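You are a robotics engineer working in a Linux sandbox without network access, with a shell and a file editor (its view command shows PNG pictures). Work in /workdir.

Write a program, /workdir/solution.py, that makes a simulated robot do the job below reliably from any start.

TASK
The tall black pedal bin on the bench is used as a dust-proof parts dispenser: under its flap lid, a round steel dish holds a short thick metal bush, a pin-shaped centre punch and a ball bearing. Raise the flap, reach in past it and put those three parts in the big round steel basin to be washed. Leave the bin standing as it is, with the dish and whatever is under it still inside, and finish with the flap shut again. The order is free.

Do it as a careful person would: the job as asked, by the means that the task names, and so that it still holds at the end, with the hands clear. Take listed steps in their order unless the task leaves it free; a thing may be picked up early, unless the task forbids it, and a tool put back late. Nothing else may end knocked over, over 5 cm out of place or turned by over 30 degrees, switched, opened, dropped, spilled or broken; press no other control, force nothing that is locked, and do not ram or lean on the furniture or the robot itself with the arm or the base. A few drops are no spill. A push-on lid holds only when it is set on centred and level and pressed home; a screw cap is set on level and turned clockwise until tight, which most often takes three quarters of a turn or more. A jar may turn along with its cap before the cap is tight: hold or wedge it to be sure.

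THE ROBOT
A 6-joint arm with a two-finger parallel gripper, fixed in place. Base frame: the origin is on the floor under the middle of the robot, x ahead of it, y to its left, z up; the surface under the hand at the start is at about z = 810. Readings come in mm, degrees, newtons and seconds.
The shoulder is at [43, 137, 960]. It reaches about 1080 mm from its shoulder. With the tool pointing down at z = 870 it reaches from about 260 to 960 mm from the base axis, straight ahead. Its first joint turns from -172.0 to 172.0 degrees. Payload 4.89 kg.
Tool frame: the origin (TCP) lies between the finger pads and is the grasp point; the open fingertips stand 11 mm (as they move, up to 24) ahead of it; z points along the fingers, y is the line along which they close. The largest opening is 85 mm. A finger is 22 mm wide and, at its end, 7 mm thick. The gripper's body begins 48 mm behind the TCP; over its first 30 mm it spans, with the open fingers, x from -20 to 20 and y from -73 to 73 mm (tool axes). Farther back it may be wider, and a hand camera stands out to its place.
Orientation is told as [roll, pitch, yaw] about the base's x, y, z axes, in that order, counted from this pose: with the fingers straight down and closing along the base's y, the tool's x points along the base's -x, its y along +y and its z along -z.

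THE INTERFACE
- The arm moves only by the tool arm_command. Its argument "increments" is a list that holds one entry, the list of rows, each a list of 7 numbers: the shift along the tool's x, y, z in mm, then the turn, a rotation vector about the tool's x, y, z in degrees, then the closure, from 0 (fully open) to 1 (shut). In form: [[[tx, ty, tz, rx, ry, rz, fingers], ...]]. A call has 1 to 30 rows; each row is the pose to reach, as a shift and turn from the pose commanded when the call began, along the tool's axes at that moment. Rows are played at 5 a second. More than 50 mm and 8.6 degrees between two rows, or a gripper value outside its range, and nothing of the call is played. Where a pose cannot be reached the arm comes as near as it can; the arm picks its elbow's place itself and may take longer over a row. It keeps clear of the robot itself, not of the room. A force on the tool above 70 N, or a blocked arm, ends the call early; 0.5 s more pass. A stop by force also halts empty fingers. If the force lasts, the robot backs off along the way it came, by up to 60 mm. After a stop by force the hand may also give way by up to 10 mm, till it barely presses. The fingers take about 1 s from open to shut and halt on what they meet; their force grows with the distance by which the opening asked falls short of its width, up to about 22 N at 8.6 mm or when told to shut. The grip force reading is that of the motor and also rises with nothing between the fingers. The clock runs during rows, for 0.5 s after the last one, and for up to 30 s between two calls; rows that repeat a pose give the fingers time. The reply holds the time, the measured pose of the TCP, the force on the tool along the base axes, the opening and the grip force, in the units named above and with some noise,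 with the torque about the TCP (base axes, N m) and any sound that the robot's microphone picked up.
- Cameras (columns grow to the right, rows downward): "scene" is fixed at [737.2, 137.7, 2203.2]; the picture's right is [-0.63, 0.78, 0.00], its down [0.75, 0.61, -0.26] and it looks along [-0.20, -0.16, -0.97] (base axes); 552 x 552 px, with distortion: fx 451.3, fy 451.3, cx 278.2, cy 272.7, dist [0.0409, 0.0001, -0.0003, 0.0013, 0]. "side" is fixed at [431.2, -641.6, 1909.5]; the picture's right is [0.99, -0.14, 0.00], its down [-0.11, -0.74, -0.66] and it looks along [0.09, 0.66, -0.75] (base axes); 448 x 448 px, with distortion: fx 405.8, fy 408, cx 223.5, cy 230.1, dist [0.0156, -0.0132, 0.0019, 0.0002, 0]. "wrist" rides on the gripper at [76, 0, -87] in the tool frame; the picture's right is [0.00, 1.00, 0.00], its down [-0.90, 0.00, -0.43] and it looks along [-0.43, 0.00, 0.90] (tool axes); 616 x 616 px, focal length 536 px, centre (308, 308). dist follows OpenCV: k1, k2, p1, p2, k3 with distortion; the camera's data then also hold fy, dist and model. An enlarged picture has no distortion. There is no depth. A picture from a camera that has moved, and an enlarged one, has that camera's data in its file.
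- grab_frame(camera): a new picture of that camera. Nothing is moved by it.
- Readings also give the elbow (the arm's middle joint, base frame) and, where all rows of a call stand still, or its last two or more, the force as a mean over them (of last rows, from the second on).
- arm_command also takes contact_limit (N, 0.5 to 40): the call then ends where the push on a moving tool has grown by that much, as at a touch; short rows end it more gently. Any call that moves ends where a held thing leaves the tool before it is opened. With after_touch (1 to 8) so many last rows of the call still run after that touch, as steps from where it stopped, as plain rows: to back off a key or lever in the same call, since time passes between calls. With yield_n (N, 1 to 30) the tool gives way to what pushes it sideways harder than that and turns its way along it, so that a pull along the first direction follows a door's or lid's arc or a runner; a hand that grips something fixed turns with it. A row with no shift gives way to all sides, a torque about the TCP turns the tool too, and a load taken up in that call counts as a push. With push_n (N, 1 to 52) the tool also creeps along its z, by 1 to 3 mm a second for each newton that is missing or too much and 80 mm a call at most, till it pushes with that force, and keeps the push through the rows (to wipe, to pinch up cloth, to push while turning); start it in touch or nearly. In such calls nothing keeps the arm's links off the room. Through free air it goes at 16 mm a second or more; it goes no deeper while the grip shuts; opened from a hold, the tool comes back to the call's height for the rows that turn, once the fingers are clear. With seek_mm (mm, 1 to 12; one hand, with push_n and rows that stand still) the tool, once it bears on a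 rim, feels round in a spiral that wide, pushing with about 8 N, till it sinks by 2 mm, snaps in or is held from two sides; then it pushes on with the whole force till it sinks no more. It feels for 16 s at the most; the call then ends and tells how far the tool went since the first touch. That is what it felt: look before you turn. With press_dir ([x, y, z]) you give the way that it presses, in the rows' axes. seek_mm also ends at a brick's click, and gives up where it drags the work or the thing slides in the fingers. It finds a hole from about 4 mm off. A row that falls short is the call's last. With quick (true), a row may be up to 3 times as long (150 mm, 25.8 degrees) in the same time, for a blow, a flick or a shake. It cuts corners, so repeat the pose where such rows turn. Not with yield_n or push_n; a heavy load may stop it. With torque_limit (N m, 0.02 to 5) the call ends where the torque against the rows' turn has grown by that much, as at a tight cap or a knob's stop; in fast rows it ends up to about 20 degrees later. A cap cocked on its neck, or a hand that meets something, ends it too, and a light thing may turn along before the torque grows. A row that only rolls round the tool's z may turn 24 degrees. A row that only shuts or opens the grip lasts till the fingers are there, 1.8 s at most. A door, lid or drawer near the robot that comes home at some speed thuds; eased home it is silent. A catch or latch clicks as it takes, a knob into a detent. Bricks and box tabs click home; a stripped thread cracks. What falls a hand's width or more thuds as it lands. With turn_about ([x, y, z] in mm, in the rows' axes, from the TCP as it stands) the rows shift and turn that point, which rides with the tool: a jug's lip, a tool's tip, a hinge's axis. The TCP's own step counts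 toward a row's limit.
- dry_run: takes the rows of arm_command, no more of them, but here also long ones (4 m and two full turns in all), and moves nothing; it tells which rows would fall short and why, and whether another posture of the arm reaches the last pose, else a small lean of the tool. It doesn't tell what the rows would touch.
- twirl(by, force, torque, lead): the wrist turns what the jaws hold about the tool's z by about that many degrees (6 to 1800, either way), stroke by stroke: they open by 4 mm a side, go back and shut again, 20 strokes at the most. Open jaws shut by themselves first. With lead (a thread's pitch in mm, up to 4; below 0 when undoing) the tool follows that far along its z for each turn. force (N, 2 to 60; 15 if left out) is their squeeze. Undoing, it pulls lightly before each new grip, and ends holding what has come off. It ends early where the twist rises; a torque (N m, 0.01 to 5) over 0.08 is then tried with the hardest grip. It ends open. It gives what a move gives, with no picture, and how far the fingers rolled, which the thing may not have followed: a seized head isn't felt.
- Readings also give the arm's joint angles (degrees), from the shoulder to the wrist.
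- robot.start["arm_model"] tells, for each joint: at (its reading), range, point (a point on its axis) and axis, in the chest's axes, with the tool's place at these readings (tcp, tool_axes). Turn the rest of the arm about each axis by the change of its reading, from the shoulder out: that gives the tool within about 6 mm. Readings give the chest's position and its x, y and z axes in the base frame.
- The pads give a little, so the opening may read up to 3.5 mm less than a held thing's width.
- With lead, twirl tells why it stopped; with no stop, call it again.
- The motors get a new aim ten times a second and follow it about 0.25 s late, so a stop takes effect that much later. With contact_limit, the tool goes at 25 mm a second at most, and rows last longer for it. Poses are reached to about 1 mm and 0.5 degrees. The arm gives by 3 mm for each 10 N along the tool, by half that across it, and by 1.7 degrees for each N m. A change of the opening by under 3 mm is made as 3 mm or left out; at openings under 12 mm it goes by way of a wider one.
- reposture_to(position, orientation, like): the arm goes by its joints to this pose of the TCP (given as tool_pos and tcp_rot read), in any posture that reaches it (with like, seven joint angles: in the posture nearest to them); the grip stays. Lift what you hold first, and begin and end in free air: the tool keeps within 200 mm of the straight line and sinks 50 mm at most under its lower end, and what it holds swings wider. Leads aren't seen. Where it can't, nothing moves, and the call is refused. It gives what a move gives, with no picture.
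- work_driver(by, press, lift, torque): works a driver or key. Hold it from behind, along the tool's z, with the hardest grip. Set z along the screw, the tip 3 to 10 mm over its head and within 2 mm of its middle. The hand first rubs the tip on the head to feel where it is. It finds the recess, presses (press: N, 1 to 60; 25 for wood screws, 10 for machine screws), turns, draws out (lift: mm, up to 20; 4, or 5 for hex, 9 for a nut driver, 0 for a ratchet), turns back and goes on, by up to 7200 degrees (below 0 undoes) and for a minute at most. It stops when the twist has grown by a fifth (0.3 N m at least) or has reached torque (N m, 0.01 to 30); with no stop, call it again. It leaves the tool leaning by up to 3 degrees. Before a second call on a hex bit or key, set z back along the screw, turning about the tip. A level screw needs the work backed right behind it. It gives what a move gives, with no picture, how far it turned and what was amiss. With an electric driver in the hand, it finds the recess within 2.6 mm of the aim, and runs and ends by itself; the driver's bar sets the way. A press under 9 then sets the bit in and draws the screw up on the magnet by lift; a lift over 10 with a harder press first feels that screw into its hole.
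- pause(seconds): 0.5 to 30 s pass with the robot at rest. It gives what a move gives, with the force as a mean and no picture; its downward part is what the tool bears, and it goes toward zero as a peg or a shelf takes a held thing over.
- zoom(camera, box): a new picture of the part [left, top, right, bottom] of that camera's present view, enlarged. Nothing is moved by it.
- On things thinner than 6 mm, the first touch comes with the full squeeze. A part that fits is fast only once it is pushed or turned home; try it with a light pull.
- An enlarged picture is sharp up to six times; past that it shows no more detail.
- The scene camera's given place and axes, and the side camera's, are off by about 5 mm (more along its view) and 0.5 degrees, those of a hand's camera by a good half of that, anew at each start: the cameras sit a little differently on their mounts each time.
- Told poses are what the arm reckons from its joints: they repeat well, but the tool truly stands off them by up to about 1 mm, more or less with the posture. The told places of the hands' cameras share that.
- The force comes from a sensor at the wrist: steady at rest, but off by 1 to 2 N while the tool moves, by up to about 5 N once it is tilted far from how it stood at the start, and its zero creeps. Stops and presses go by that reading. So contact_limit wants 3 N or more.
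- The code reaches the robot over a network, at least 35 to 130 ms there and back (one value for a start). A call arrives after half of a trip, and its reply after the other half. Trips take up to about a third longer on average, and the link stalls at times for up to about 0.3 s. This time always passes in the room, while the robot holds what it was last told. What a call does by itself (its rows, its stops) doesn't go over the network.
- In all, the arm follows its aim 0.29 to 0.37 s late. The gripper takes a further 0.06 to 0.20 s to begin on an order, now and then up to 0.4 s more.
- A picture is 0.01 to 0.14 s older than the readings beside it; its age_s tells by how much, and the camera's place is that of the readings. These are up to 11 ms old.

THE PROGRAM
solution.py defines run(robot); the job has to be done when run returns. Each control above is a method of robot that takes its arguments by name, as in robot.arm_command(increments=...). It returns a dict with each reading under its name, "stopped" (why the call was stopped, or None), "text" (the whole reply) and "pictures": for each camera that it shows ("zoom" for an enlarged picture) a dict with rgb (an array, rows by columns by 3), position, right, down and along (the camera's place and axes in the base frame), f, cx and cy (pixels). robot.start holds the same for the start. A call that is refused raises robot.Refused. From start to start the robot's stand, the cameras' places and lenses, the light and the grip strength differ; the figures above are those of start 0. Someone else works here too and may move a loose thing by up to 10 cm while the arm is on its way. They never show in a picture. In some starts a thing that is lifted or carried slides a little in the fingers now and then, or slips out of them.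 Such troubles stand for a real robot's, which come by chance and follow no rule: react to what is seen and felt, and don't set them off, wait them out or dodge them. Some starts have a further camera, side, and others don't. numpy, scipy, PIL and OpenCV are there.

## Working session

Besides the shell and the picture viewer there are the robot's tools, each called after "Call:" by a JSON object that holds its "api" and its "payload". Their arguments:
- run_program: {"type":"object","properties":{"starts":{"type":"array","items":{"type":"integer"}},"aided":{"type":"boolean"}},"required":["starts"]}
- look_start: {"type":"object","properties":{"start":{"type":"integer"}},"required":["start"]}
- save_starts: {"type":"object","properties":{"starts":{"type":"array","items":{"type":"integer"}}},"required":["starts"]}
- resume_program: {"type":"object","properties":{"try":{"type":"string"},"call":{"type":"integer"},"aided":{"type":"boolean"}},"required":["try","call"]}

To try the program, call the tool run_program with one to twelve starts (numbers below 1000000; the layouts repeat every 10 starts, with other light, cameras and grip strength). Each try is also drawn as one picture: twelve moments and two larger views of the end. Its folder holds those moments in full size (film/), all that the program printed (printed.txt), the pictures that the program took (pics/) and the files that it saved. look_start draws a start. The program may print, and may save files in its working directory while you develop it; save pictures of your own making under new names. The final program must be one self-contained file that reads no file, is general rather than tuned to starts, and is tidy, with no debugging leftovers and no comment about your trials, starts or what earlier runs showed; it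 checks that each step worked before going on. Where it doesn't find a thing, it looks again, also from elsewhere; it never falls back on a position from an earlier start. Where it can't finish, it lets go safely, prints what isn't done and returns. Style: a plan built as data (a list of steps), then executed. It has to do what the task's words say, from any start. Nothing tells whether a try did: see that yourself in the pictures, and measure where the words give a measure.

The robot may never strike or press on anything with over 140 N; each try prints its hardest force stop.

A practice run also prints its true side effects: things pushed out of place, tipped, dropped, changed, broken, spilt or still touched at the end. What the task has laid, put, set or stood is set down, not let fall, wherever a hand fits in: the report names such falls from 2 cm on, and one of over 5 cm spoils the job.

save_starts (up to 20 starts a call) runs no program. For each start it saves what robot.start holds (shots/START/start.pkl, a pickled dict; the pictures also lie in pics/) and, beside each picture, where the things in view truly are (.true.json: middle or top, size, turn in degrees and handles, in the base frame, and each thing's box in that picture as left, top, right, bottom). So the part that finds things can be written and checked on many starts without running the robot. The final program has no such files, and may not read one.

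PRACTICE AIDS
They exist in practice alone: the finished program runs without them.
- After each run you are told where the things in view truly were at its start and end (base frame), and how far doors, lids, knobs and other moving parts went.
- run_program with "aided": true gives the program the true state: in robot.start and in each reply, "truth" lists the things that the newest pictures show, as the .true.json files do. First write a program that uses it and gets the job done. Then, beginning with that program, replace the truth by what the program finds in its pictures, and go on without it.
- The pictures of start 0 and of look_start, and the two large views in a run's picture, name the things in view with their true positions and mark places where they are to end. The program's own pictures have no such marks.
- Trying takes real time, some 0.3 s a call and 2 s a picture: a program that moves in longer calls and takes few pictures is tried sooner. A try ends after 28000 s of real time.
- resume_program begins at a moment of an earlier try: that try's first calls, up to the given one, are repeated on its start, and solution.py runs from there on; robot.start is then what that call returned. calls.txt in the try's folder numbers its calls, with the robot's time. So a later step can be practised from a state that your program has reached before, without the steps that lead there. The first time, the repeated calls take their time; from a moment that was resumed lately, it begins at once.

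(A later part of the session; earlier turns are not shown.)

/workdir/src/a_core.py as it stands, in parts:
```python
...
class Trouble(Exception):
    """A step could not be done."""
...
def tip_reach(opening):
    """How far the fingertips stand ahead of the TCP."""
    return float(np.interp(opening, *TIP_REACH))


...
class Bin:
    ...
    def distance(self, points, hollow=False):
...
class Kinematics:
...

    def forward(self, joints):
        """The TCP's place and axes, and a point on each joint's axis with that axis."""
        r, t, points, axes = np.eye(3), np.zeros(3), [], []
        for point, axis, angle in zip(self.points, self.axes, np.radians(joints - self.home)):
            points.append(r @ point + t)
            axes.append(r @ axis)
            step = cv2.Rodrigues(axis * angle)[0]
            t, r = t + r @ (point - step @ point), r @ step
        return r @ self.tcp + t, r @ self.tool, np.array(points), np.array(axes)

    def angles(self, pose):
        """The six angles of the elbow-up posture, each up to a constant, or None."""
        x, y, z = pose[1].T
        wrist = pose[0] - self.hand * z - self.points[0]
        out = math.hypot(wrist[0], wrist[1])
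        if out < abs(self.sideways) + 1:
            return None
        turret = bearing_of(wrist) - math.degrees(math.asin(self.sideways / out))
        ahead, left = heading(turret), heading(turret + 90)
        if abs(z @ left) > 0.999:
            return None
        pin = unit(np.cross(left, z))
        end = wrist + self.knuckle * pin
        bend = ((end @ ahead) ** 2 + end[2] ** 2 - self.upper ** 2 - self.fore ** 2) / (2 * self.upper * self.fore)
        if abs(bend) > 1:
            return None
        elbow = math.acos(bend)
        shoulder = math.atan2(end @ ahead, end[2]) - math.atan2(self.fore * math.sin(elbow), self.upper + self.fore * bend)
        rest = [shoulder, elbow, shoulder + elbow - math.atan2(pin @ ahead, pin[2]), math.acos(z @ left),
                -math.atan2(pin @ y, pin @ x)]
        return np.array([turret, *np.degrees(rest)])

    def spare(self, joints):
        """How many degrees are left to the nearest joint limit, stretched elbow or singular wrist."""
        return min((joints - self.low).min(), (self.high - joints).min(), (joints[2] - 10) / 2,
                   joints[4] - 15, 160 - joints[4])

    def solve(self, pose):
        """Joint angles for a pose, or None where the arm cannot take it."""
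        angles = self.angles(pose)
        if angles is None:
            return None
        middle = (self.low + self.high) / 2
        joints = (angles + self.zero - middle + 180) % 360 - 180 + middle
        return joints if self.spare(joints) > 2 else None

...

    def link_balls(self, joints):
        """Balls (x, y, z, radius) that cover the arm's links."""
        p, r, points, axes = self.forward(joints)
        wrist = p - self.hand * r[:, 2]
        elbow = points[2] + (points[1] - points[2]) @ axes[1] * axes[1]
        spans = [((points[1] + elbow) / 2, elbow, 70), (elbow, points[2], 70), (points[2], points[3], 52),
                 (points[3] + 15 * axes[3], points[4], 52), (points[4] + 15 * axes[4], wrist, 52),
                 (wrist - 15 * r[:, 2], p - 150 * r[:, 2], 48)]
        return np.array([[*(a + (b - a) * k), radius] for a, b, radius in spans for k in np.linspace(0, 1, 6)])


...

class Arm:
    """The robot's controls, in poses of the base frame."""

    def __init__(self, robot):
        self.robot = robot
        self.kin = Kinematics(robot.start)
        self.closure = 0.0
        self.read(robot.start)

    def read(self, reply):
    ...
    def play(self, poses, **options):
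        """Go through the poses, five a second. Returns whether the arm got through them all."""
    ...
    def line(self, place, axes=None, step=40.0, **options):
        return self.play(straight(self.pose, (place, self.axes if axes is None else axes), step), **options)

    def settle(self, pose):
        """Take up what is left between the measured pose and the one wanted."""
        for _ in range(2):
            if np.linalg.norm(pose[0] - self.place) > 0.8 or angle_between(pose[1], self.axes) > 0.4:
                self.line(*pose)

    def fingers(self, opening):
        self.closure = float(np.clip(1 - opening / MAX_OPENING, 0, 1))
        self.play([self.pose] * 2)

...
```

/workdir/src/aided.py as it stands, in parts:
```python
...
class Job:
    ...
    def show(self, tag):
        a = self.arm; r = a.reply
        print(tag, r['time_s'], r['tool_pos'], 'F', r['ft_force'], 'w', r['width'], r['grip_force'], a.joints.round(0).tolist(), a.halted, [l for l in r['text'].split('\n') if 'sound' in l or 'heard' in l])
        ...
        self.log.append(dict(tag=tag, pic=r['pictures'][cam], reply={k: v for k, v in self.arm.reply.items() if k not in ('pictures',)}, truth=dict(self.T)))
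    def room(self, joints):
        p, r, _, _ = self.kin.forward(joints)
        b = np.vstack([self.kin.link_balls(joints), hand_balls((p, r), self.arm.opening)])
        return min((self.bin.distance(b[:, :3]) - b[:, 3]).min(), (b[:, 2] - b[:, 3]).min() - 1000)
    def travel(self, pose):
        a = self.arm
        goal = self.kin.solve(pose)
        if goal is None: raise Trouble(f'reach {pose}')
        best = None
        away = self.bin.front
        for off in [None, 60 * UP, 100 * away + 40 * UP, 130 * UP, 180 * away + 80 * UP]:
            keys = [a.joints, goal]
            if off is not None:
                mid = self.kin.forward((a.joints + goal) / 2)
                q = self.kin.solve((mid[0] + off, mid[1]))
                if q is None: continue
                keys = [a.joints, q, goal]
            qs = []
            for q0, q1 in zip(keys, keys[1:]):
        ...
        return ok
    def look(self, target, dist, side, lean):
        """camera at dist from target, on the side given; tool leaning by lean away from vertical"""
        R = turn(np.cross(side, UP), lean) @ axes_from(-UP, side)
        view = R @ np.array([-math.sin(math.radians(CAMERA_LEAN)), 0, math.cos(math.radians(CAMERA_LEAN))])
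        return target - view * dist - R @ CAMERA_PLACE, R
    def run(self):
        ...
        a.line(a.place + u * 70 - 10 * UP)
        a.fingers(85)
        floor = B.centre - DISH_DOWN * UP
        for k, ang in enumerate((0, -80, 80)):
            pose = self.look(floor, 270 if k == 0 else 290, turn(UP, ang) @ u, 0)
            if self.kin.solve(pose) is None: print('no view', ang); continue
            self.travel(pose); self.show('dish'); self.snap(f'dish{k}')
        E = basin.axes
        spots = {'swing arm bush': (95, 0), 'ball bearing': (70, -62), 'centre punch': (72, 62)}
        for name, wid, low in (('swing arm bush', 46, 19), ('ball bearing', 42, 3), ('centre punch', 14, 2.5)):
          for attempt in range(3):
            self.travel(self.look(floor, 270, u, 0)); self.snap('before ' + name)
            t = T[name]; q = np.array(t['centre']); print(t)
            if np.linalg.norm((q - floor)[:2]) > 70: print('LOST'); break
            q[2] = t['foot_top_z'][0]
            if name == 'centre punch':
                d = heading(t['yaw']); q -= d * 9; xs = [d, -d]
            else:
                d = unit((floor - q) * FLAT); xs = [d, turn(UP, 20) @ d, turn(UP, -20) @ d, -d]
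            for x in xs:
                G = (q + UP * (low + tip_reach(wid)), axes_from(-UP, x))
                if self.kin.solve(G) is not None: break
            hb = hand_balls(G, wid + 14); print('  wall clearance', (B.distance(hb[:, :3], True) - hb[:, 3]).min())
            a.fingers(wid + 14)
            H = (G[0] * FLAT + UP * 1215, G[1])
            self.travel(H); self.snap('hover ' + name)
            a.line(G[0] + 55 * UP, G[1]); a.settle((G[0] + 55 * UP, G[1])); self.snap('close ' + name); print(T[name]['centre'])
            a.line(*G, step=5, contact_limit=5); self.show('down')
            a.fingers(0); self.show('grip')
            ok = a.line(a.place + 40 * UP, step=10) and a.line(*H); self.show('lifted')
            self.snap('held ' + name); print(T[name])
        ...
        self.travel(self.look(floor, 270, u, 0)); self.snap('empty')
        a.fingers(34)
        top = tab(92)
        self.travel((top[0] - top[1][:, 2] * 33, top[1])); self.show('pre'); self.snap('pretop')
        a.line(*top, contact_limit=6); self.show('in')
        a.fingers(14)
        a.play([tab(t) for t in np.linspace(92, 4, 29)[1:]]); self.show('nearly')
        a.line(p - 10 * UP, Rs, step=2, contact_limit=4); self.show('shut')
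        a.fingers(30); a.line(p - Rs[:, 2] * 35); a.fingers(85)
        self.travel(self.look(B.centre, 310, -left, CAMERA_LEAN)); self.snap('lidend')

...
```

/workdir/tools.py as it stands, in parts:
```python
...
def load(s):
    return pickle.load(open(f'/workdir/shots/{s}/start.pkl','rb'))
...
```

Call:
{"api": "run_program", "payload": {"starts": [0,1,2], "aided": true}}

```text
start 0: the program ran to its end; ended at 217 s after 127 calls; force stops 0; side effects: none; picture: runs/006_start0/film.png
truly, at the start (base frame, mm): pedal bin lid middle [480.0, -309.0, 1173.0], turned to -0.0 degrees (shut 0.0, open 94.0); steel basin middle [833.0, 262.0, 904.0], turned -90.0 degrees
truly, at the end (base frame, mm): pedal bin lid middle [477.0, -306.0, 1173.0], turned to -0.0 degrees (shut 0.0, open 94.0); swing arm bush middle [926.0, 290.0, 890.0], turned 34.0 degrees; steel basin middle [833.0, 262.0, 904.0], turned -90.0 degrees; centre punch middle [881.0, 340.0, 869.0], turned -162.0 degrees; ball bearing middle [925.0, 225.0, 877.0], turned 145.0 degrees
truly, parts that move: pedal bin lid turns from 0 (shut) to 94 (open) degrees: -0 at the start, -0 to 94 on the way, -0 at the end; choke lever turns from 0 (shut) to 60 (open) degrees: -0 at the start, -0 to -0 on the way, -0 at the end; pliers arm turns from 0 (shut) to 30 (open) degrees: 0 at the start, 0 to 0 on the way, 0 at the end; pedal turns from 0 (shut) to 6 (open) degrees: -0 at the start, -0 to -0 on the way, -0 at the end
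s the tool got []
   gap 1.542883444529912
{'name': 'ball bearing', 'centre': [925.0, 225.0, 877.0], 'size': [42.0, 44.0, 14.0], 'yaw': 145.0, 'tilt': 10, 'foot_top_z': [865.0, 889.0]}
   travel clearance 27 None 23
{'name': 'centre punch', 'centre': [507.0, -322.0, 1055.0], 'size': [61.0, 14.0, 14.0], 'yaw': -88.0, 'tilt': 0, 'foot_top_z': [1048.0, 1062.0]}
  wall clearance 6.688010212392424
   travel clearance 18 None 25
[507.0, -322.0, 1055.0]
down 153.3 [507.0, -312.8, 1075.5] F [0.1, 0.4, 0.4] w 28.0 0.0 [-49.0, 6.0, 94.0, 100.0, 90.0, -141.0] None []
grip 154.8 [507.0, -312.8, 1075.5] F [-0.1, 0.4, 0.3] w 14.0 21.2 [-49.0, 6.0, 94.0, 100.0, 90.0, -141.0] None []
lifted 157.6 [507.1, -313.0, 1215.3] F [-0.2, 0.6, -1.8] w 14.0 21.7 [-49.0, 6.0, 73.0, 79.0, 90.0, -141.0] None []
{'name': 'centre punch', 'centre': [507.0, -322.0, 1195.0], 'size': [61.0, 14.0, 14.0], 'yaw': -88.0, 'tilt': 0, 'foot_top_z': [1188.0, 1202.0]}
   travel clearance 23 None 26
carried 164.5 [857.0, 342.2, 1055.9] F [-0.3, 0.1, -0.7] w 14.0 21.7 [15.0, 51.0, 32.0, 92.0, 92.0, -3.0] None []
{'name': 'centre punch', 'centre': [853.0, 340.0, 1031.0], 'size': [61.0, 14.0, 14.0], 'yaw': -162.0, 'tilt': 10, 'foot_top_z': [1019.0, 1044.0]}
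near 166.1 [882.0, 342.3, 913.8] F [0.1, 0.7, -0.4] w 14.0 21.7 [15.0, 57.0, 42.0, 108.0, 92.0, -3.0] None []
touch 169.3 [885.4, 342.5, 893.5] F [-0.2, 0.0, 0.9] w 14.0 21.5 [15.0, 58.0, 42.0, 110.0, 92.0, -3.0] stopped in row 13: the force on the tool changed by as much as was asked; the commanded pose now lies on the row's line, as far along as the tool got []
   gap 4.86035408362453
{'name': 'centre punch', 'centre': [881.0, 340.0, 869.0], 'size': [61.0, 14.0, 14.0], 'yaw': -162.0, 'tilt': 10, 'foot_top_z': [857.0, 881.0]}
   travel clearance 34 None 4
   travel clearance 37 [ 0.  0. 60.] 20
   travel clearance 4 [  0. 180.  80.] 16
pre 193.4 [421.1, -447.3, 1459.0] F [-0.3, 0.4, 1.6] w 33.6 0.0 [-84.0, 8.0, 44.0, 57.0, 44.0, -81.0] None []
in 195.6 [445.9, -447.0, 1436.8] F [-0.8, 0.0, 2.0] w 33.6 0.0 [-80.0, 7.0, 51.0, 66.0, 45.0, -76.0] None []
nearly 203.4 [451.7, -153.9, 1179.5] F [-1.9, 2.6, 1.1] w 14.0 0.7 [-15.0, -2.0, 140.0, 222.0, 139.0, -84.0] None []
shut 206.7 [452.6, -153.9, 1159.1] F [-1.6, 1.7, 3.3] w 14.0 1.1 [-14.0, 5.0, 140.0, 234.0, 140.0, -89.0] stopped in row 14: the force on the tool changed by as much as was asked; the commanded pose now lies on the row's line, as far along as the tool got []
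   travel clearance 13 None 20

start 1: the program ran to its end; ended at 228 s after 130 calls; force stops 0; side effects: none; picture: runs/006_start1/film.png
truly, at the start (base frame, mm): pedal bin lid middle [523.0, 15.0, 1173.0], turned to -0.0 degrees (shut 0.0, open 94.0); steel basin middle [369.0, 668.0, 904.0], turned -45.0 degrees; pedal bin middle [523.0, 14.0, 982.0], turned -135.0 degrees; pedal middle [417.0, 120.0, 849.0], turned to -0.0 degrees (shut 0.0, open 6.0)
truly, at the end (base frame, mm): pedal bin lid middle [519.0, 15.0, 1173.0], turned to -0.0 degrees (shut 0.0, open 94.0); swing arm bush middle [417.0, 755.0, 890.0], turned 66.0 degrees; steel basin middle [369.0, 668.0, 904.0], turned -45.0 degrees; centre punch middle [348.0, 757.0, 869.0], turned -119.0 degrees; ball bearing middle [460.0, 705.0, 876.0], turned -171.0 degrees
truly, parts that move: pedal bin lid turns from 0 (shut) to 94 (open) degrees: -0 at the start, -0 to 94 on the way, -0 at the end; pedal turns from 0 (shut) to 6 (open) degrees: -0 at the start, -0 to -0 on the way, -0 at the end; choke lever turns from 0 (shut) to 60 (open) degrees: -0 at the start, -0 to -0 on the way, -0 at the end; pliers arm turns from 0 (shut) to 30 (open) degrees: 0 at the start, 0 to 0 on the way, 0 at the end
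the tool got []
   gap 1.283071005613394
{'name': 'ball bearing', 'centre': [460.0, 705.0, 876.0], 'size': [42.0, 44.0, 14.0], 'yaw': -171.0, 'tilt': 10, 'foot_top_z': [864.0, 889.0]}
   travel clearance 37 [ 0.  0. 60.] 23
{'name': 'centre punch', 'centre': [551.0, 26.0, 1055.0], 'size': [61.0, 14.0, 14.0], 'yaw': -43.0, 'tilt': 0, 'foot_top_z': [1048.0, 1062.0]}
  wall clearance 7.028543140023043
   travel clearance 19 None 25
[551.0, 26.0, 1055.0]
down 162.4 [544.9, 31.8, 1074.7] F [0.2, -0.3, 0.2] w 27.5 0.1 [-12.0, -3.0, 102.0, 100.0, 90.0, -149.0] None []
grip 163.9 [544.9, 31.9, 1074.8] F [0.6, 0.0, 0.3] w 14.1 29.6 [-12.0, -3.0, 103.0, 100.0, 90.0, -149.0] None []
lifted 166.8 [544.2, 32.4, 1215.0] F [0.2, -0.1, -1.6] w 14.1 30.2 [-12.0, -3.0, 82.0, 79.0, 90.0, -149.0] None []
{'name': 'centre punch', 'centre': [551.0, 26.0, 1195.0], 'size': [61.0, 14.0, 14.0], 'yaw': -43.0, 'tilt': 0, 'foot_top_z': [1188.0, 1202.0]}
   travel clearance 20 None 27
carried 175.0 [331.0, 742.2, 1056.1] F [-0.4, -0.2, -0.9] w 14.1 29.7 [61.0, 36.0, 57.0, 103.0, 93.0, -1.0] None []
{'name': 'centre punch', 'centre': [328.0, 736.0, 1034.0], 'size': [61.0, 14.0, 14.0], 'yaw': -118.0, 'tilt': 11, 'foot_top_z': [1021.0, 1046.0]}
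near 176.6 [349.5, 760.8, 913.6] F [-0.1, 0.0, -0.6] w 14.1 29.9 [60.0, 44.0, 66.0, 119.0, 92.0, -1.0] None []
touch 180.1 [351.5, 763.0, 891.0] F [-0.8, 0.3, 0.3] w 14.1 29.7 [60.0, 46.0, 66.0, 122.0, 92.0, -1.0] stopped in row 15: the force on the tool changed by as much as was asked; the commanded pose now lies on the row's line, as far along as the tool got []
   gap 1.981444403245737
{'name': 'centre punch', 'centre': [348.0, 757.0, 869.0], 'size': [61.0, 14.0, 14.0], 'yaw': -119.0, 'tilt': 10, 'foot_top_z': [857.0, 881.0]}
   travel clearance 46 None 4
   travel clearance 37 [ 0.  0. 60.] 20
   travel clearance 4 [  0.   0. 130.] 18
pre 204.3 [580.0, -123.6, 1459.8] F [-1.4, 1.1, 1.0] w 33.6 0.1 [-48.0, 8.0, 41.0, 43.0, 44.0, -95.0] None []
in 206.4 [596.1, -106.9, 1436.4] F [-1.4, 1.5, 0.9] w 33.6 0.0 [-46.0, 5.0, 50.0, 52.0, 44.0, -92.0] None []
nearly 214.3 [392.8, 103.9, 1180.6] F [0.2, 2.2, 3.2] w 14.1 0.8 [20.0, -18.0, 151.0, 218.0, 129.0, -85.0] None []
shut 217.6 [392.9, 104.7, 1159.3] F [1.1, 1.8, 5.7] w 14.1 0.5 [22.0, -9.0, 153.0, 233.0, 131.0, -89.0] stopped in row 13: the force on the tool changed by as much as was asked; the commanded pose now lies on the row's line, as far along as the tool got []
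   travel clearance 1 None 20

start 2: the program ran to its end; ended at 226 s after 137 calls; force stops 0; side effects: rag bin lid is still touched; picture: runs/006_start2/film.png
truly, at the start (base frame, mm): pedal bin lid middle [430.0, -359.0, 1173.0], turned to -0.0 degrees (shut 0.0, open 94.0); steel basin middle [783.0, 212.0, 904.0], turned -90.0 degrees; parts brush middle [786.0, 132.0, 914.0], turned -106.0 degrees; float bowl middle [725.0, 167.0, 856.0], turned -70.0 degrees; carburettor middle [747.0, 265.0, 892.0], turned 0.0 degrees; choke lever middle [779.0, 288.0, 918.0], turned to -0.0 degrees (shut 0.0, open 60.0)
truly, at the end (base frame, mm): pedal bin lid middle [433.0, -421.0, 1263.0], turned to 48.8 degrees (shut 0.0, open 94.0); swing arm bush middle [879.0, 237.0, 891.0], turned 16.0 degrees; steel basin middle [783.0, 212.0, 904.0], turned -90.0 degrees; centre punch middle [835.0, 288.0, 869.0], turned -165.0 degrees; ball bearing middle [873.0, 170.0, 876.0], turned 142.0 degrees; steel parts dish middle [436.0, -369.0, 1055.0], turned -94.0 degrees; water jug middle [435.0, -393.0, 939.0], turned -94.0 degrees
truly, parts that move: pedal bin lid turns from 0 (shut) to 94 (open) degrees: -0 at the start, -0 to 94 on the way, 48.8 at the end; choke lever turns from 0 (shut) to 60 (open) degrees: -0 at the start, -0 to -0 on the way, -0 at the end; pliers arm turns from 0 (shut) to 30 (open) degrees: 0 at the start, 0 to 0 on the way, 0 at the end; pedal turns from 0 (shut) to 6 (open) degrees: -0 at the start, -0 to -0 on the way, -0 at the end
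53040351305766
{'name': 'ball bearing', 'centre': [873.0, 170.0, 876.0], 'size': [42.0, 44.0, 14.0], 'yaw': 142.0, 'tilt': 10, 'foot_top_z': [864.0, 888.0]}
   travel clearance 37 [ 0.  0. 60.] 21
{'name': 'centre punch', 'centre': [460.0, -376.0, 1055.0], 'size': [61.0, 14.0, 14.0], 'yaw': -90.0, 'tilt': 0, 'foot_top_z': [1048.0, 1062.0]}
  wall clearance 3.4954457290261907
   travel clearance 14 None 24
[460.0, -376.0, 1055.0]
down 160.6 [459.4, -367.0, 1074.1] F [0.0, -0.3, 0.1] w 27.5 0.1 [-57.0, 5.0, 95.0, 100.0, 90.0, -147.0] None []
grip 162.1 [459.5, -367.0, 1074.0] F [-0.1, -0.3, 0.4] w 13.6 28.3 [-57.0, 5.0, 95.0, 100.0, 90.0, -147.0] None []
lifted 164.9 [459.3, -366.8, 1214.9] F [-0.4, -0.1, -0.9] w 13.9 28.8 [-57.0, 5.0, 74.0, 79.0, 90.0, -147.0] None []
{'name': 'centre punch', 'centre': [459.0, -375.0, 1196.0], 'size': [61.0, 14.0, 14.0], 'yaw': -90.0, 'tilt': 1, 'foot_top_z': [1189.0, 1203.0]}
   travel clearance 17 None 26
carried 172.8 [809.7, 291.7, 1057.3] F [-0.2, 0.1, -0.2] w 13.9 28.8 [12.0, 38.0, 54.0, 103.0, 92.0, -3.0] None []
{'name': 'centre punch', 'centre': [805.0, 289.0, 1037.0], 'size': [61.0, 14.0, 14.0], 'yaw': -164.0, 'tilt': 11, 'foot_top_z': [1024.0, 1050.0]}
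near 174.4 [834.6, 290.9, 913.9] F [-0.6, 0.1, -0.2] w 13.9 28.7 [12.0, 46.0, 62.0, 118.0, 92.0, -3.0] None []
touch 178.1 [839.8, 290.5, 889.8] F [-0.6, 0.5, 1.0] w 13.9 28.3 [12.0, 48.0, 62.0, 120.0, 92.0, -4.0] stopped in row 15: the force on the tool changed by as much as was asked; the commanded pose now lies on the row's line, as far along as the tool got []
   gap 0.4525134157448372
{'name': 'centre punch', 'centre': [835.0, 288.0, 869.0], 'size': [61.0, 14.0, 14.0], 'yaw': -165.0, 'tilt': 10, 'foot_top_z': [857.0, 882.0]}
   travel clearance 47 None 4
   travel clearance 37 [ 0.  0. 60.] 20
   travel clearance 5 [  0. 180.  80.] 16
pre 202.6 [372.1, -497.5, 1459.7] F [-1.8, 1.5, 2.6] w 34.5 0.1 [-90.0, 15.0, 33.0, 46.0, 44.0, -90.0] None []
in 204.7 [395.3, -497.1, 1435.7] F [-1.8, 1.3, 2.6] w 34.5 0.0 [-87.0, 13.0, 41.0, 55.0, 44.0, -86.0] None []
nearly 212.6 [402.9, -204.3, 1179.8] F [1.3, 2.4, 2.9] w 14.8 0.3 [-31.0, -11.0, 147.0, 222.0, 123.0, -86.0] None []
shut 215.9 [402.7, -203.8, 1158.8] F [0.6, 2.7, 5.3] w 14.8 0.8 [-30.0, -4.0, 149.0, 234.0, 124.0, -89.0] stopped in row 13: the force on the tool changed by as much as was asked; the commanded pose now lies on the row's line, as far along as the tool got []
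   travel clearance -5 [ 0.  0. 60.] 18
```

```bash
cd /workdir; cut -c1-210 runs/006_start0/printed.txt; cat >> tools.py <<'EOF'
def getlog(d):
    L=pickle.load(open(f'{d}/log.pkl','rb'))
    for e in L:
        if e['pic']['rgb'].ndim<3: e['pic']['rgb']=cv2.imdecode(e['pic']['rgb'],1)
    return L
EOF
python3 -c "
from tools import *
for s in range(3):
    for e in getlog(f'runs/006_start{s}'): print(s,e['tag'],e['truth']['pedal bin lid']['pivot'],e['truth']['pedal bin lid']['axis'],e['truth']['pedal bin lid']['now'])
" | uniq -f 3
```

```text
   travel clearance 81 None 7
basin1 3.6 [715.4, 227.7, 1246.4] F [0.6, 0.6, -0.2] w 85.1 0.1 [8.0, 26.0, 43.0, 75.0, 89.0, -10.0] None []
   travel clearance 61 None 5
basin2 5.4 [775.3, 241.3, 1073.4] F [0.8, 0.2, 0.4] w 85.1 0.0 [8.0, 36.0, 52.0, 88.0, 90.0, -9.0] None []
   travel clearance 52 None 24
lid 11.9 [463.1, -335.4, 1359.3] F [0.7, 0.3, -0.2] w 85.1 0.0 [-65.0, 16.0, 37.0, 39.0, 69.0, 55.0] None []
   travel clearance 94 None 26
lid 19.7 [497.2, -282.6, 1360.0] F [-0.1, 0.9, -0.7] w 85.1 0.1 [-36.0, 10.0, 50.0, 62.0, 116.0, -94.0] None []
   travel clearance -6 None 20
pre 28.4 [437.8, -121.3, 1160.5] F [-0.7, 2.4, 1.5] w 30.5 0.0 [-8.0, 5.0, 140.0, 236.0, 147.0, -90.0] None []
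in 30.6 [452.9, -153.6, 1161.2] F [-1.0, 2.6, 1.5] w 30.5 0.0 [-14.0, 6.0, 140.0, 236.0, 141.0, -90.0] None []
touch 32.8 [453.0, -153.4, 1150.3] F [-1.3, 2.4, 3.0] w 30.8 0.2 [-14.0, 8.0, 140.0, 238.0, 141.0, -90.0] stopped in row 8: the force on the tool changed by as much as was asked; the commanded pose now lies on 
TABZ 1162.7
cage 35.3 [452.5, -152.7, 1160.9] F [-1.5, 2.9, 0.7] w 14.3 0.1 [-14.0, 6.0, 140.0, 236.0, 141.0, -90.0] None []
open 41.6 [445.1, -453.4, 1436.8] F [-0.6, 1.3, 1.7] w 14.3 0.1 [-81.0, 8.0, 49.0, 63.0, 44.0, -77.0] None []
   travel clearance 25 [  0. 100.  40.] 15
dish 50.8 [479.4, -269.1, 1204.8] F [-0.1, 0.8, -0.2] w 85.1 0.1 [-48.0, -1.0, 82.0, 81.0, 90.0, 42.0] None []
   travel clearance 39 None 11
dish 54.0 [528.4, -300.0, 1222.5] F [-0.2, 0.5, -0.5] w 85.1 0.1 [-47.0, 8.0, 70.0, 78.0, 90.0, 123.0] None []
   travel clearance 55 None 22
dish 60.1 [431.5, -300.4, 1223.4] F [0.9, 0.2, -0.8] w 85.1 0.0 [-55.0, -3.0, 81.0, 78.0, 90.0, -45.0] None []
   travel clearance 37 None 11
{'name': 'swing arm bush', 'centre': [478.0, -337.0, 1068.0], 'size': [46.0, 48.0, 40.0], 'yaw': -88.0, 'tilt': 0, 'foot_top_z': [1048.0, 1088.0]}
  wall clearance 32.21164980449708
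   travel clearance 35 None 2
[478.0, -337.0, 1068.0]
down 69.9 [478.8, -337.4, 1088.4] F [0.4, 0.6, 0.2] w 59.9 0.0 [-53.0, 4.0, 94.0, 98.0, 90.0, 41.0] None []
grip 72.1 [478.4, -336.9, 1088.5] F [0.3, 0.1, 0.3] w 47.6 21.8 [-53.0, 4.0, 94.0, 98.0, 90.0, 40.0] None []
lifted 75.1 [478.0, -337.4, 1215.3] F [0.2, 0.5, -1.6] w 47.6 21.9 [-54.0, 5.0, 74.0, 79.0, 90.0, 41.0] None []
{'name': 'swing arm bush', 'centre': [478.0, -337.0, 1195.0], 'size': [46.0, 48.0, 40.0], 'yaw': -88.0, 'tilt': 1, 'foot_top_z': [1174.0, 1215.0]}
   travel clearance 4 None 27
carried 82.2 [894.5, 290.3, 1077.1] F [0.5, 0.1, -0.9] w 47.3 20.3 [11.0, 57.0, 16.0, 84.0, 92.0, -6.0] None []
{'name': 'swing arm bush', 'centre': [898.0, 291.0, 1055.0], 'size': [46.0, 48.0, 40.0], 'yaw': 32.0, 'tilt': 7, 'foot_top_z': [1031.0, 1079.0]}
near 83.8 [918.9, 290.7, 934.4] F [0.2, 0.4, -0.7] w 47.3 20.1 [11.0, 60.0, 33.0, 102.0, 92.0, -7.0] None []
touch 86.9 [923.2, 290.3, 913.3] F [-0.2, 0.2, -0.1] w 47.3 20.3 [11.0, 61.0, 33.0, 104.0, 92.0, -7.0] stopped in row 13: the force on the tool changed by as much as was asked; the commanded pose now lies on th
   gap 4.152789334599181
{'name': 'swing arm bush', 'centre': [926.0, 290.0, 890.0], 'size': [46.0, 48.0, 40.0], 'yaw': 34.0, 'tilt': 10, 'foot_top_z': [865.0, 915.0]}
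   travel clearance 11 None 25
{'name': 'ball bearing', 'centre': [451.0, -288.0, 1055.0], 'size': [42.0, 44.0, 14.0], 'yaw': -88.0, 'tilt': 0, 'foot_top_z': [1048.0, 1062.0]}
  wall clearance 19.964577356263305
   travel clearance 28 None 17
[451.0, -288.0, 1055.0]
down 111.1 [450.9, -288.3, 1072.6] F [0.1, 0.4, 0.2] w 56.3 0.0 [-52.0, -3.0, 103.0, 100.0, 90.0, 163.0] None []
grip 112.6 [450.8, -288.4, 1072.7] F [-0.1, 0.3, 0.2] w 43.1 21.3 [-52.0, -3.0, 103.0, 100.0, 90.0, 163.0] None []
lifted 115.4 [450.8, -287.8, 1214.3] F [0.2, 0.6, -1.6] w 43.1 21.6 [-52.0, -2.0, 82.0, 79.0, 90.0, 163.0] None []
{'name': 'ball bearing', 'centre': [451.0, -288.0, 1197.0], 'size': [42.0, 44.0, 14.0], 'yaw': -88.0, 'tilt': 0, 'foot_top_z': [1190.0, 1204.0]}
   travel clearance 28 None 32
carried 123.3 [892.6, 223.7, 1061.2] F [-0.1, 0.0, -1.0] w 43.1 21.6 [6.0, 50.0, 34.0, 93.0, 91.0, -11.0] None []
{'name': 'ball bearing', 'centre': [896.0, 224.0, 1045.0], 'size': [42.0, 44.0, 14.0], 'yaw': 144.0, 'tilt': 15, 'foot_top_z': [1030.0, 1059.0]}
near 125.1 [917.5, 224.6, 917.5] F [-0.3, 0.4, -0.6] w 43.1 22.0 [6.0, 55.0, 44.0, 109.0, 91.0, -12.0] None []
touch 128.5 [921.1, 224.6, 894.7] F [0.0, 0.1, 0.5] w 43.1 21.6 [6.0, 57.0, 44.0, 111.0, 91.0, -12.0] stopped in row 14: the force on the tool changed by as much as was asked; the commanded pose now lies on the
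   gap 1.542883444529912
{'name': 'ball bearing', 'centre': [925.0, 225.0, 877.0], 'size': [42.0, 44.0, 14.0], 'yaw': 145.0, 'tilt': 10, 'foot_top_z': [865.0, 889.0]}
   travel clearance 27 None 23
{'name': 'centre punch', 'centre': [507.0, -322.0, 1055.0], 'size': [61.0, 14.0, 14.0], 'yaw': -88.0, 'tilt': 0, 'foot_top_z': [1048.0, 1062.0]}
  wall clearance 6.688010212392424
   travel clearance 18 None 25
[507.0, -322.0, 1055.0]
down 153.3 [507.0, -312.8, 1075.5] F [0.1, 0.4, 0.4] w 28.0 0.0 [-49.0, 6.0, 94.0, 100.0, 90.0, -141.0] None []
grip 154.8 [507.0, -312.8, 1075.5] F [-0.1, 0.4, 0.3] w 14.0 21.2 [-49.0, 6.0, 94.0, 100.0, 90.0, -141.0] None []
lifted 157.6 [507.1, -313.0, 1215.3] F [-0.2, 0.6, -1.8] w 14.0 21.7 [-49.0, 6.0, 73.0, 79.0, 90.0, -141.0] None []
{'name': 'centre punch', 'centre': [507.0, -322.0, 1195.0], 'size': [61.0, 14.0, 14.0], 'yaw': -88.0, 'tilt': 0, 'foot_top_z': [1188.0, 1202.0]}
   travel clearance 23 None 26
carried 164.5 [857.0, 342.2, 1055.9] F [-0.3, 0.1, -0.7] w 14.0 21.7 [15.0, 51.0, 32.0, 92.0, 92.0, -3.0] None []
{'name': 'centre punch', 'centre': [853.0, 340.0, 1031.0], 'size': [61.0, 14.0, 14.0], 'yaw': -162.0, 'tilt': 10, 'foot_top_z': [1019.0, 1044.0]}
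near 166.1 [882.0, 342.3, 913.8] F [0.1, 0.7, -0.4] w 14.0 21.7 [15.0, 57.0, 42.0, 108.0, 92.0, -3.0] None []
touch 169.3 [885.4, 342.5, 893.5] F [-0.2, 0.0, 0.9] w 14.0 21.5 [15.0, 58.0, 42.0, 110.0, 92.0, -3.0] stopped in row 13: the force on the tool changed by as much as was asked; the commanded pose now lies on th
   gap 4.86035408362453
{'name': 'centre punch', 'centre': [881.0, 340.0, 869.0], 'size': [61.0, 14.0, 14.0], 'yaw': -162.0, 'tilt': 10, 'foot_top_z': [857.0, 881.0]}
   travel clearance 34 None 4
   travel clearance 37 [ 0.  0. 60.] 20
   travel clearance 4 [  0. 180.  80.] 16
pre 193.4 [421.1, -447.3, 1459.0] F [-0.3, 0.4, 1.6] w 33.6 0.0 [-84.0, 8.0, 44.0, 57.0, 44.0, -81.0] None []
in 195.6 [445.9, -447.0, 1436.8] F [-0.8, 0.0, 2.0] w 33.6 0.0 [-80.0, 7.0, 51.0, 66.0, 45.0, -76.0] None []
nearly 203.4 [451.7, -153.9, 1179.5] F [-1.9, 2.6, 1.1] w 14.0 0.7 [-15.0, -2.0, 140.0, 222.0, 139.0, -84.0] None []
shut 206.7 [452.6, -153.9, 1159.1] F [-1.6, 1.7, 3.3] w 14.0 1.1 [-14.0, 5.0, 140.0, 234.0, 140.0, -89.0] stopped in row 14: the force on the tool changed by as much as was asked; the commanded pose now lies on
   travel clearance 13 None 20
0 survey [480.0, -435.0, 1159.0] [1.0, 0.0, 0.0] -0.0
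0 pre [482.0, -432.0, 1159.0] [1.0, 0.04, 0.0] -0.0
0 dish0 [482.0, -432.0, 1159.0] [1.0, 0.04, 0.0] 94.0
0 before swing arm bush [482.0, -432.0, 1159.0] [1.0, 0.04, 0.0] 94.0
0 before ball bearing [482.0, -432.0, 1159.0] [1.0, 0.04, 0.0] 94.0
0 before centre punch [482.0, -432.0, 1159.0] [1.0, 0.04, 0.0] 94.0
0 basin3 [482.0, -432.0, 1159.0] [1.0, 0.04, 0.0] 94.0
0 lidend [482.0, -432.0, 1159.0] [1.0, 0.04, 0.0] -0.0
1 survey [612.0, -74.0, 1159.0] [0.71, 0.71, 0.0] -0.0
1 pre [611.0, -70.0, 1159.0] [0.68, 0.73, 0.0] -0.0
1 dish0 [611.0, -70.0, 1159.0] [0.68, 0.73, 0.0] 94.0
1 before swing arm bush [611.0, -70.0, 1159.0] [0.68, 0.73, 0.0] 94.0
1 before ball bearing [611.0, -70.0, 1159.0] [0.68, 0.73, 0.0] 94.0
1 before centre punch [611.0, -70.0, 1159.0] [0.68, 0.73, 0.0] 94.0
1 basin3 [611.0, -70.0, 1159.0] [0.68, 0.73, 0.0] 94.0
1 lidend [611.0, -70.0, 1159.0] [0.68, 0.73, 0.0] -0.0
2 survey [430.0, -485.0, 1159.0] [1.0, 0.0, 0.0] -0.0
2 dish0 [430.0, -485.0, 1159.0] [1.0, 0.0, 0.0] 94.0
2 before swing arm bush [430.0, -485.0, 1159.0] [1.0, 0.0, 0.0] 94.0
2 before ball bearing [430.0, -485.0, 1159.0] [1.0, 0.0, 0.0] 94.0
2 before centre punch [430.0, -485.0, 1159.0] [1.0, 0.0, 0.0] 94.0
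2 basin3 [430.0, -485.0, 1159.0] [1.0, 0.0, 0.0] 94.0
2 lidend [427.0, -493.0, 1159.0] [1.0, -0.08, 0.0] 48.8
```

```bash
cd /workdir; python3 - <<'EOF'
s=open('src/a_core.py').read()
i=s.index('    def forward(self, joints):'); j=s.index('    def angles(self, pose):')
s=s[:i]+'''    def chain(self, joints):
        """For each row of joint angles: the TCP's place and axes, a point on each joint's axis, and those axes."""
        angles = np.radians(np.atleast_2d(joints) - self.home)
        r, t, points, axes = np.tile(np.eye(3), (len(angles), 1, 1)), np.zeros((len(angles), 3)), [], []
        for point, axis, angle in zip(self.points, self.axes, angles.T):
            points.append(r @ point + t)
            axes.append(r @ axis)
            k = np.cross(np.eye(3), axis)
            r = r @ (np.eye(3) + np.sin(angle)[:, None, None] * k + (1 - np.cos(angle))[:, None, None] * (k @ k))
            t = points[-1] - r @ point
        return r @ self.tcp + t, r @ self.tool, points, axes

    def poses(self, joints):
        return list(zip(*self.chain(joints)[:2]))

'''+s[j:]
i=s.index('    def spare(self, joints):'); j=s.index('    def solve(self, pose):')
s=s[:i]+'''    def spare(self, joints):
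        """How many degrees are left to the nearest joint limit, stretched elbow or singular wrist."""
        elbow, wrist = joints[..., 2], joints[..., 4]
        return np.min([(joints - self.low).min(-1), (self.high - joints).min(-1), (elbow - 10) / 2,
                       wrist - 15, 160 - wrist], axis=0)

'''+s[j:]
i=s.index('    def link_balls(self, joints):'); j=s.index('class Arm:')
s=s[:i]+'''    def balls(self, joints, opening):
        """Centres (for each row of joint angles) and radii of balls that cover the hand and the links."""
        p, r, points, axes = self.chain(joints)
        hand, radii = hand_balls(opening)
        centres, radii = [p[:, None] + hand @ r.transpose(0, 2, 1)], [radii]
        wrist = p - self.hand * r[:, :, 2]
        elbow = points[2] + ((points[1] - points[2]) * axes[1]).sum(1, keepdims=True) * axes[1]
        for a, b, radius, count in [(wrist - 15 * r[:, :, 2], p - 165 * r[:, :, 2], 48, 3),
                                    (points[4] + 15 * axes[4], wrist, 52, 3), (points[3] + 15 * axes[3], points[4], 52, 4),
                                    (points[2], points[3], 52, 8), (elbow, points[2], 70, 2)]:
            centres.append(a[:, None] + (b - a)[:, None] * np.linspace(0, 1, count)[:, None])
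            radii.append(np.full(count, radius))
        return np.concatenate(centres, axis=1), np.concatenate(radii)


def hand_balls(opening):
    """Centres (tool frame) and radii of balls that cover the hand and its camera."""
    side, tip = opening / 2, tip_reach(opening)
    balls = [(0, 0, -55, 28), (0, 0, -100, 42), (0, 0, -135, 42), (86, 0, -95, 20), (-40, 0, -90, 22)]
    for s in (-1, 1):
        balls += [(0, s * (side + 4), tip - 10, 12), (0, s * (side + 8), tip - 28, 14),
                  (0, s * (side + 16), tip - 46, 18), (0, s * (side / 2 + 36), -46, 18), (0, s * 56, -68, 18)]
    balls = np.array(balls, float)
    return balls[:, :3], balls[:, 3]


def plan_way(kin, start, goal, clearance):
    """Joint angles, a row's step apart, from start to goal, bent away from what clearance(joints) tells of.

    Returns None where no way keeps a safe distance.
    """
    def curve(bends, count):
        t = np.linspace(0, 1, count)[:, None]
        return start + (goal - start) * t + np.sin(np.pi * t * [1, 2, 3]) @ bends.reshape(3, 6)

    ends = clearance(np.array([start, goal]))
    wanted = np.minimum(45.0, np.minimum(ends[0] + np.linspace(0, 300, 30), ends[1] + np.linspace(300, 0, 30)))

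    def cost(bends):
        track = curve(bends, 30)
        return np.r_[np.maximum(wanted - clearance(track), 0), 5 * np.maximum(2.5 - kin.spare(track), 0), 0.25 * bends]

    rng = np.random.default_rng(0)
    for attempt in range(8):
        bends = np.r_[rng.normal(0, 12, 6) * (attempt > 0), np.zeros(12)]
        if np.abs(cost(bends)).max() > 3:
            bends = least_squares(cost, bends, diff_step=None, x_scale=10.0, max_nfev=25, ftol=1e-2).x
        track = curve(bends, 240)
        if clearance(track).min() > min(18.0, ends.min() - 2) and kin.spare(track[8:-8]).min() > 0:
            p, r, _, _ = kin.chain(track)
            swing = np.degrees(np.linalg.norm(Rotation.from_matrix(r[1:] @ r[:-1].transpose(0, 2, 1)).as_rotvec(), axis=1))
            rows = np.r_[0, np.cumsum(np.maximum(np.linalg.norm(np.diff(p, axis=0), axis=1) / 38, swing / 7) + 1e-9)]
            marks = np.linspace(0, rows[-1], math.ceil(rows[-1]) + 1)[1:]
            return np.column_stack([np.interp(marks, rows, column) for column in track.T])
    return None


'''+s[j:]
s=s.replace(", diff_step=None","")
open('src/a_core.py','w').write(s)

s=open('src/aided.py').read()
i=s.index('    def room(self, joints):'); j=s.index('    def look(self')
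s=s[:i]+'''    def room(self, joints):
        c, r = self.kin.balls(joints, self.arm.opening)
        d = self.bin.distance(c.reshape(-1, 3)).reshape(c.shape[:2])
        return (np.minimum(d, c[..., 2] - 985) - r).min(1)
    def travel(self, pose):
        import time
        a = self.arm
        goal = self.kin.solve(pose)
        if goal is None: raise Trouble(f'reach {pose}')
        t0 = time.time()
        qs = plan_way(self.kin, a.joints, goal, self.room)
        if qs is None: raise Trouble('no way')
        print('   travel clearance', self.room(np.array([a.joints, goal])).round(), self.room(qs).min().round(), len(qs), round(time.time() - t0, 2))
        ok = a.play(self.kin.poses(qs)[:-1] + [pose])
        if not ok: self.show('HALT')
        else: a.settle(pose)
        return ok
'''+s[j:]
s=s.replace("hb = hand_balls(G, wid + 14); print('  wall clearance', (B.distance(hb[:, :3], True) - hb[:, 3]).min())","hb, hr = hand_balls(wid + 14); print('  wall clearance', (B.distance(hb @ G[1].T + G[0], True) - hr).min())")
s=s.replace("a.line(p - Rs[:, 2] * 35); a.fingers(85)","a.line(p - Rs[:, 2] * 35); B.flap = 0; a.fingers(85)")
s=s.replace("'swing arm bush': (95, 0), 'ball bearing': (70, -62), 'centre punch': (72, 62)","'swing arm bush': (90, 0), 'ball bearing': (65, -62), 'centre punch': (62, 58)")
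open('src/aided.py','w').write(s)
EOF
cat src/a_core.py src/aided.py > solution.py
```

```text
(no output)
```

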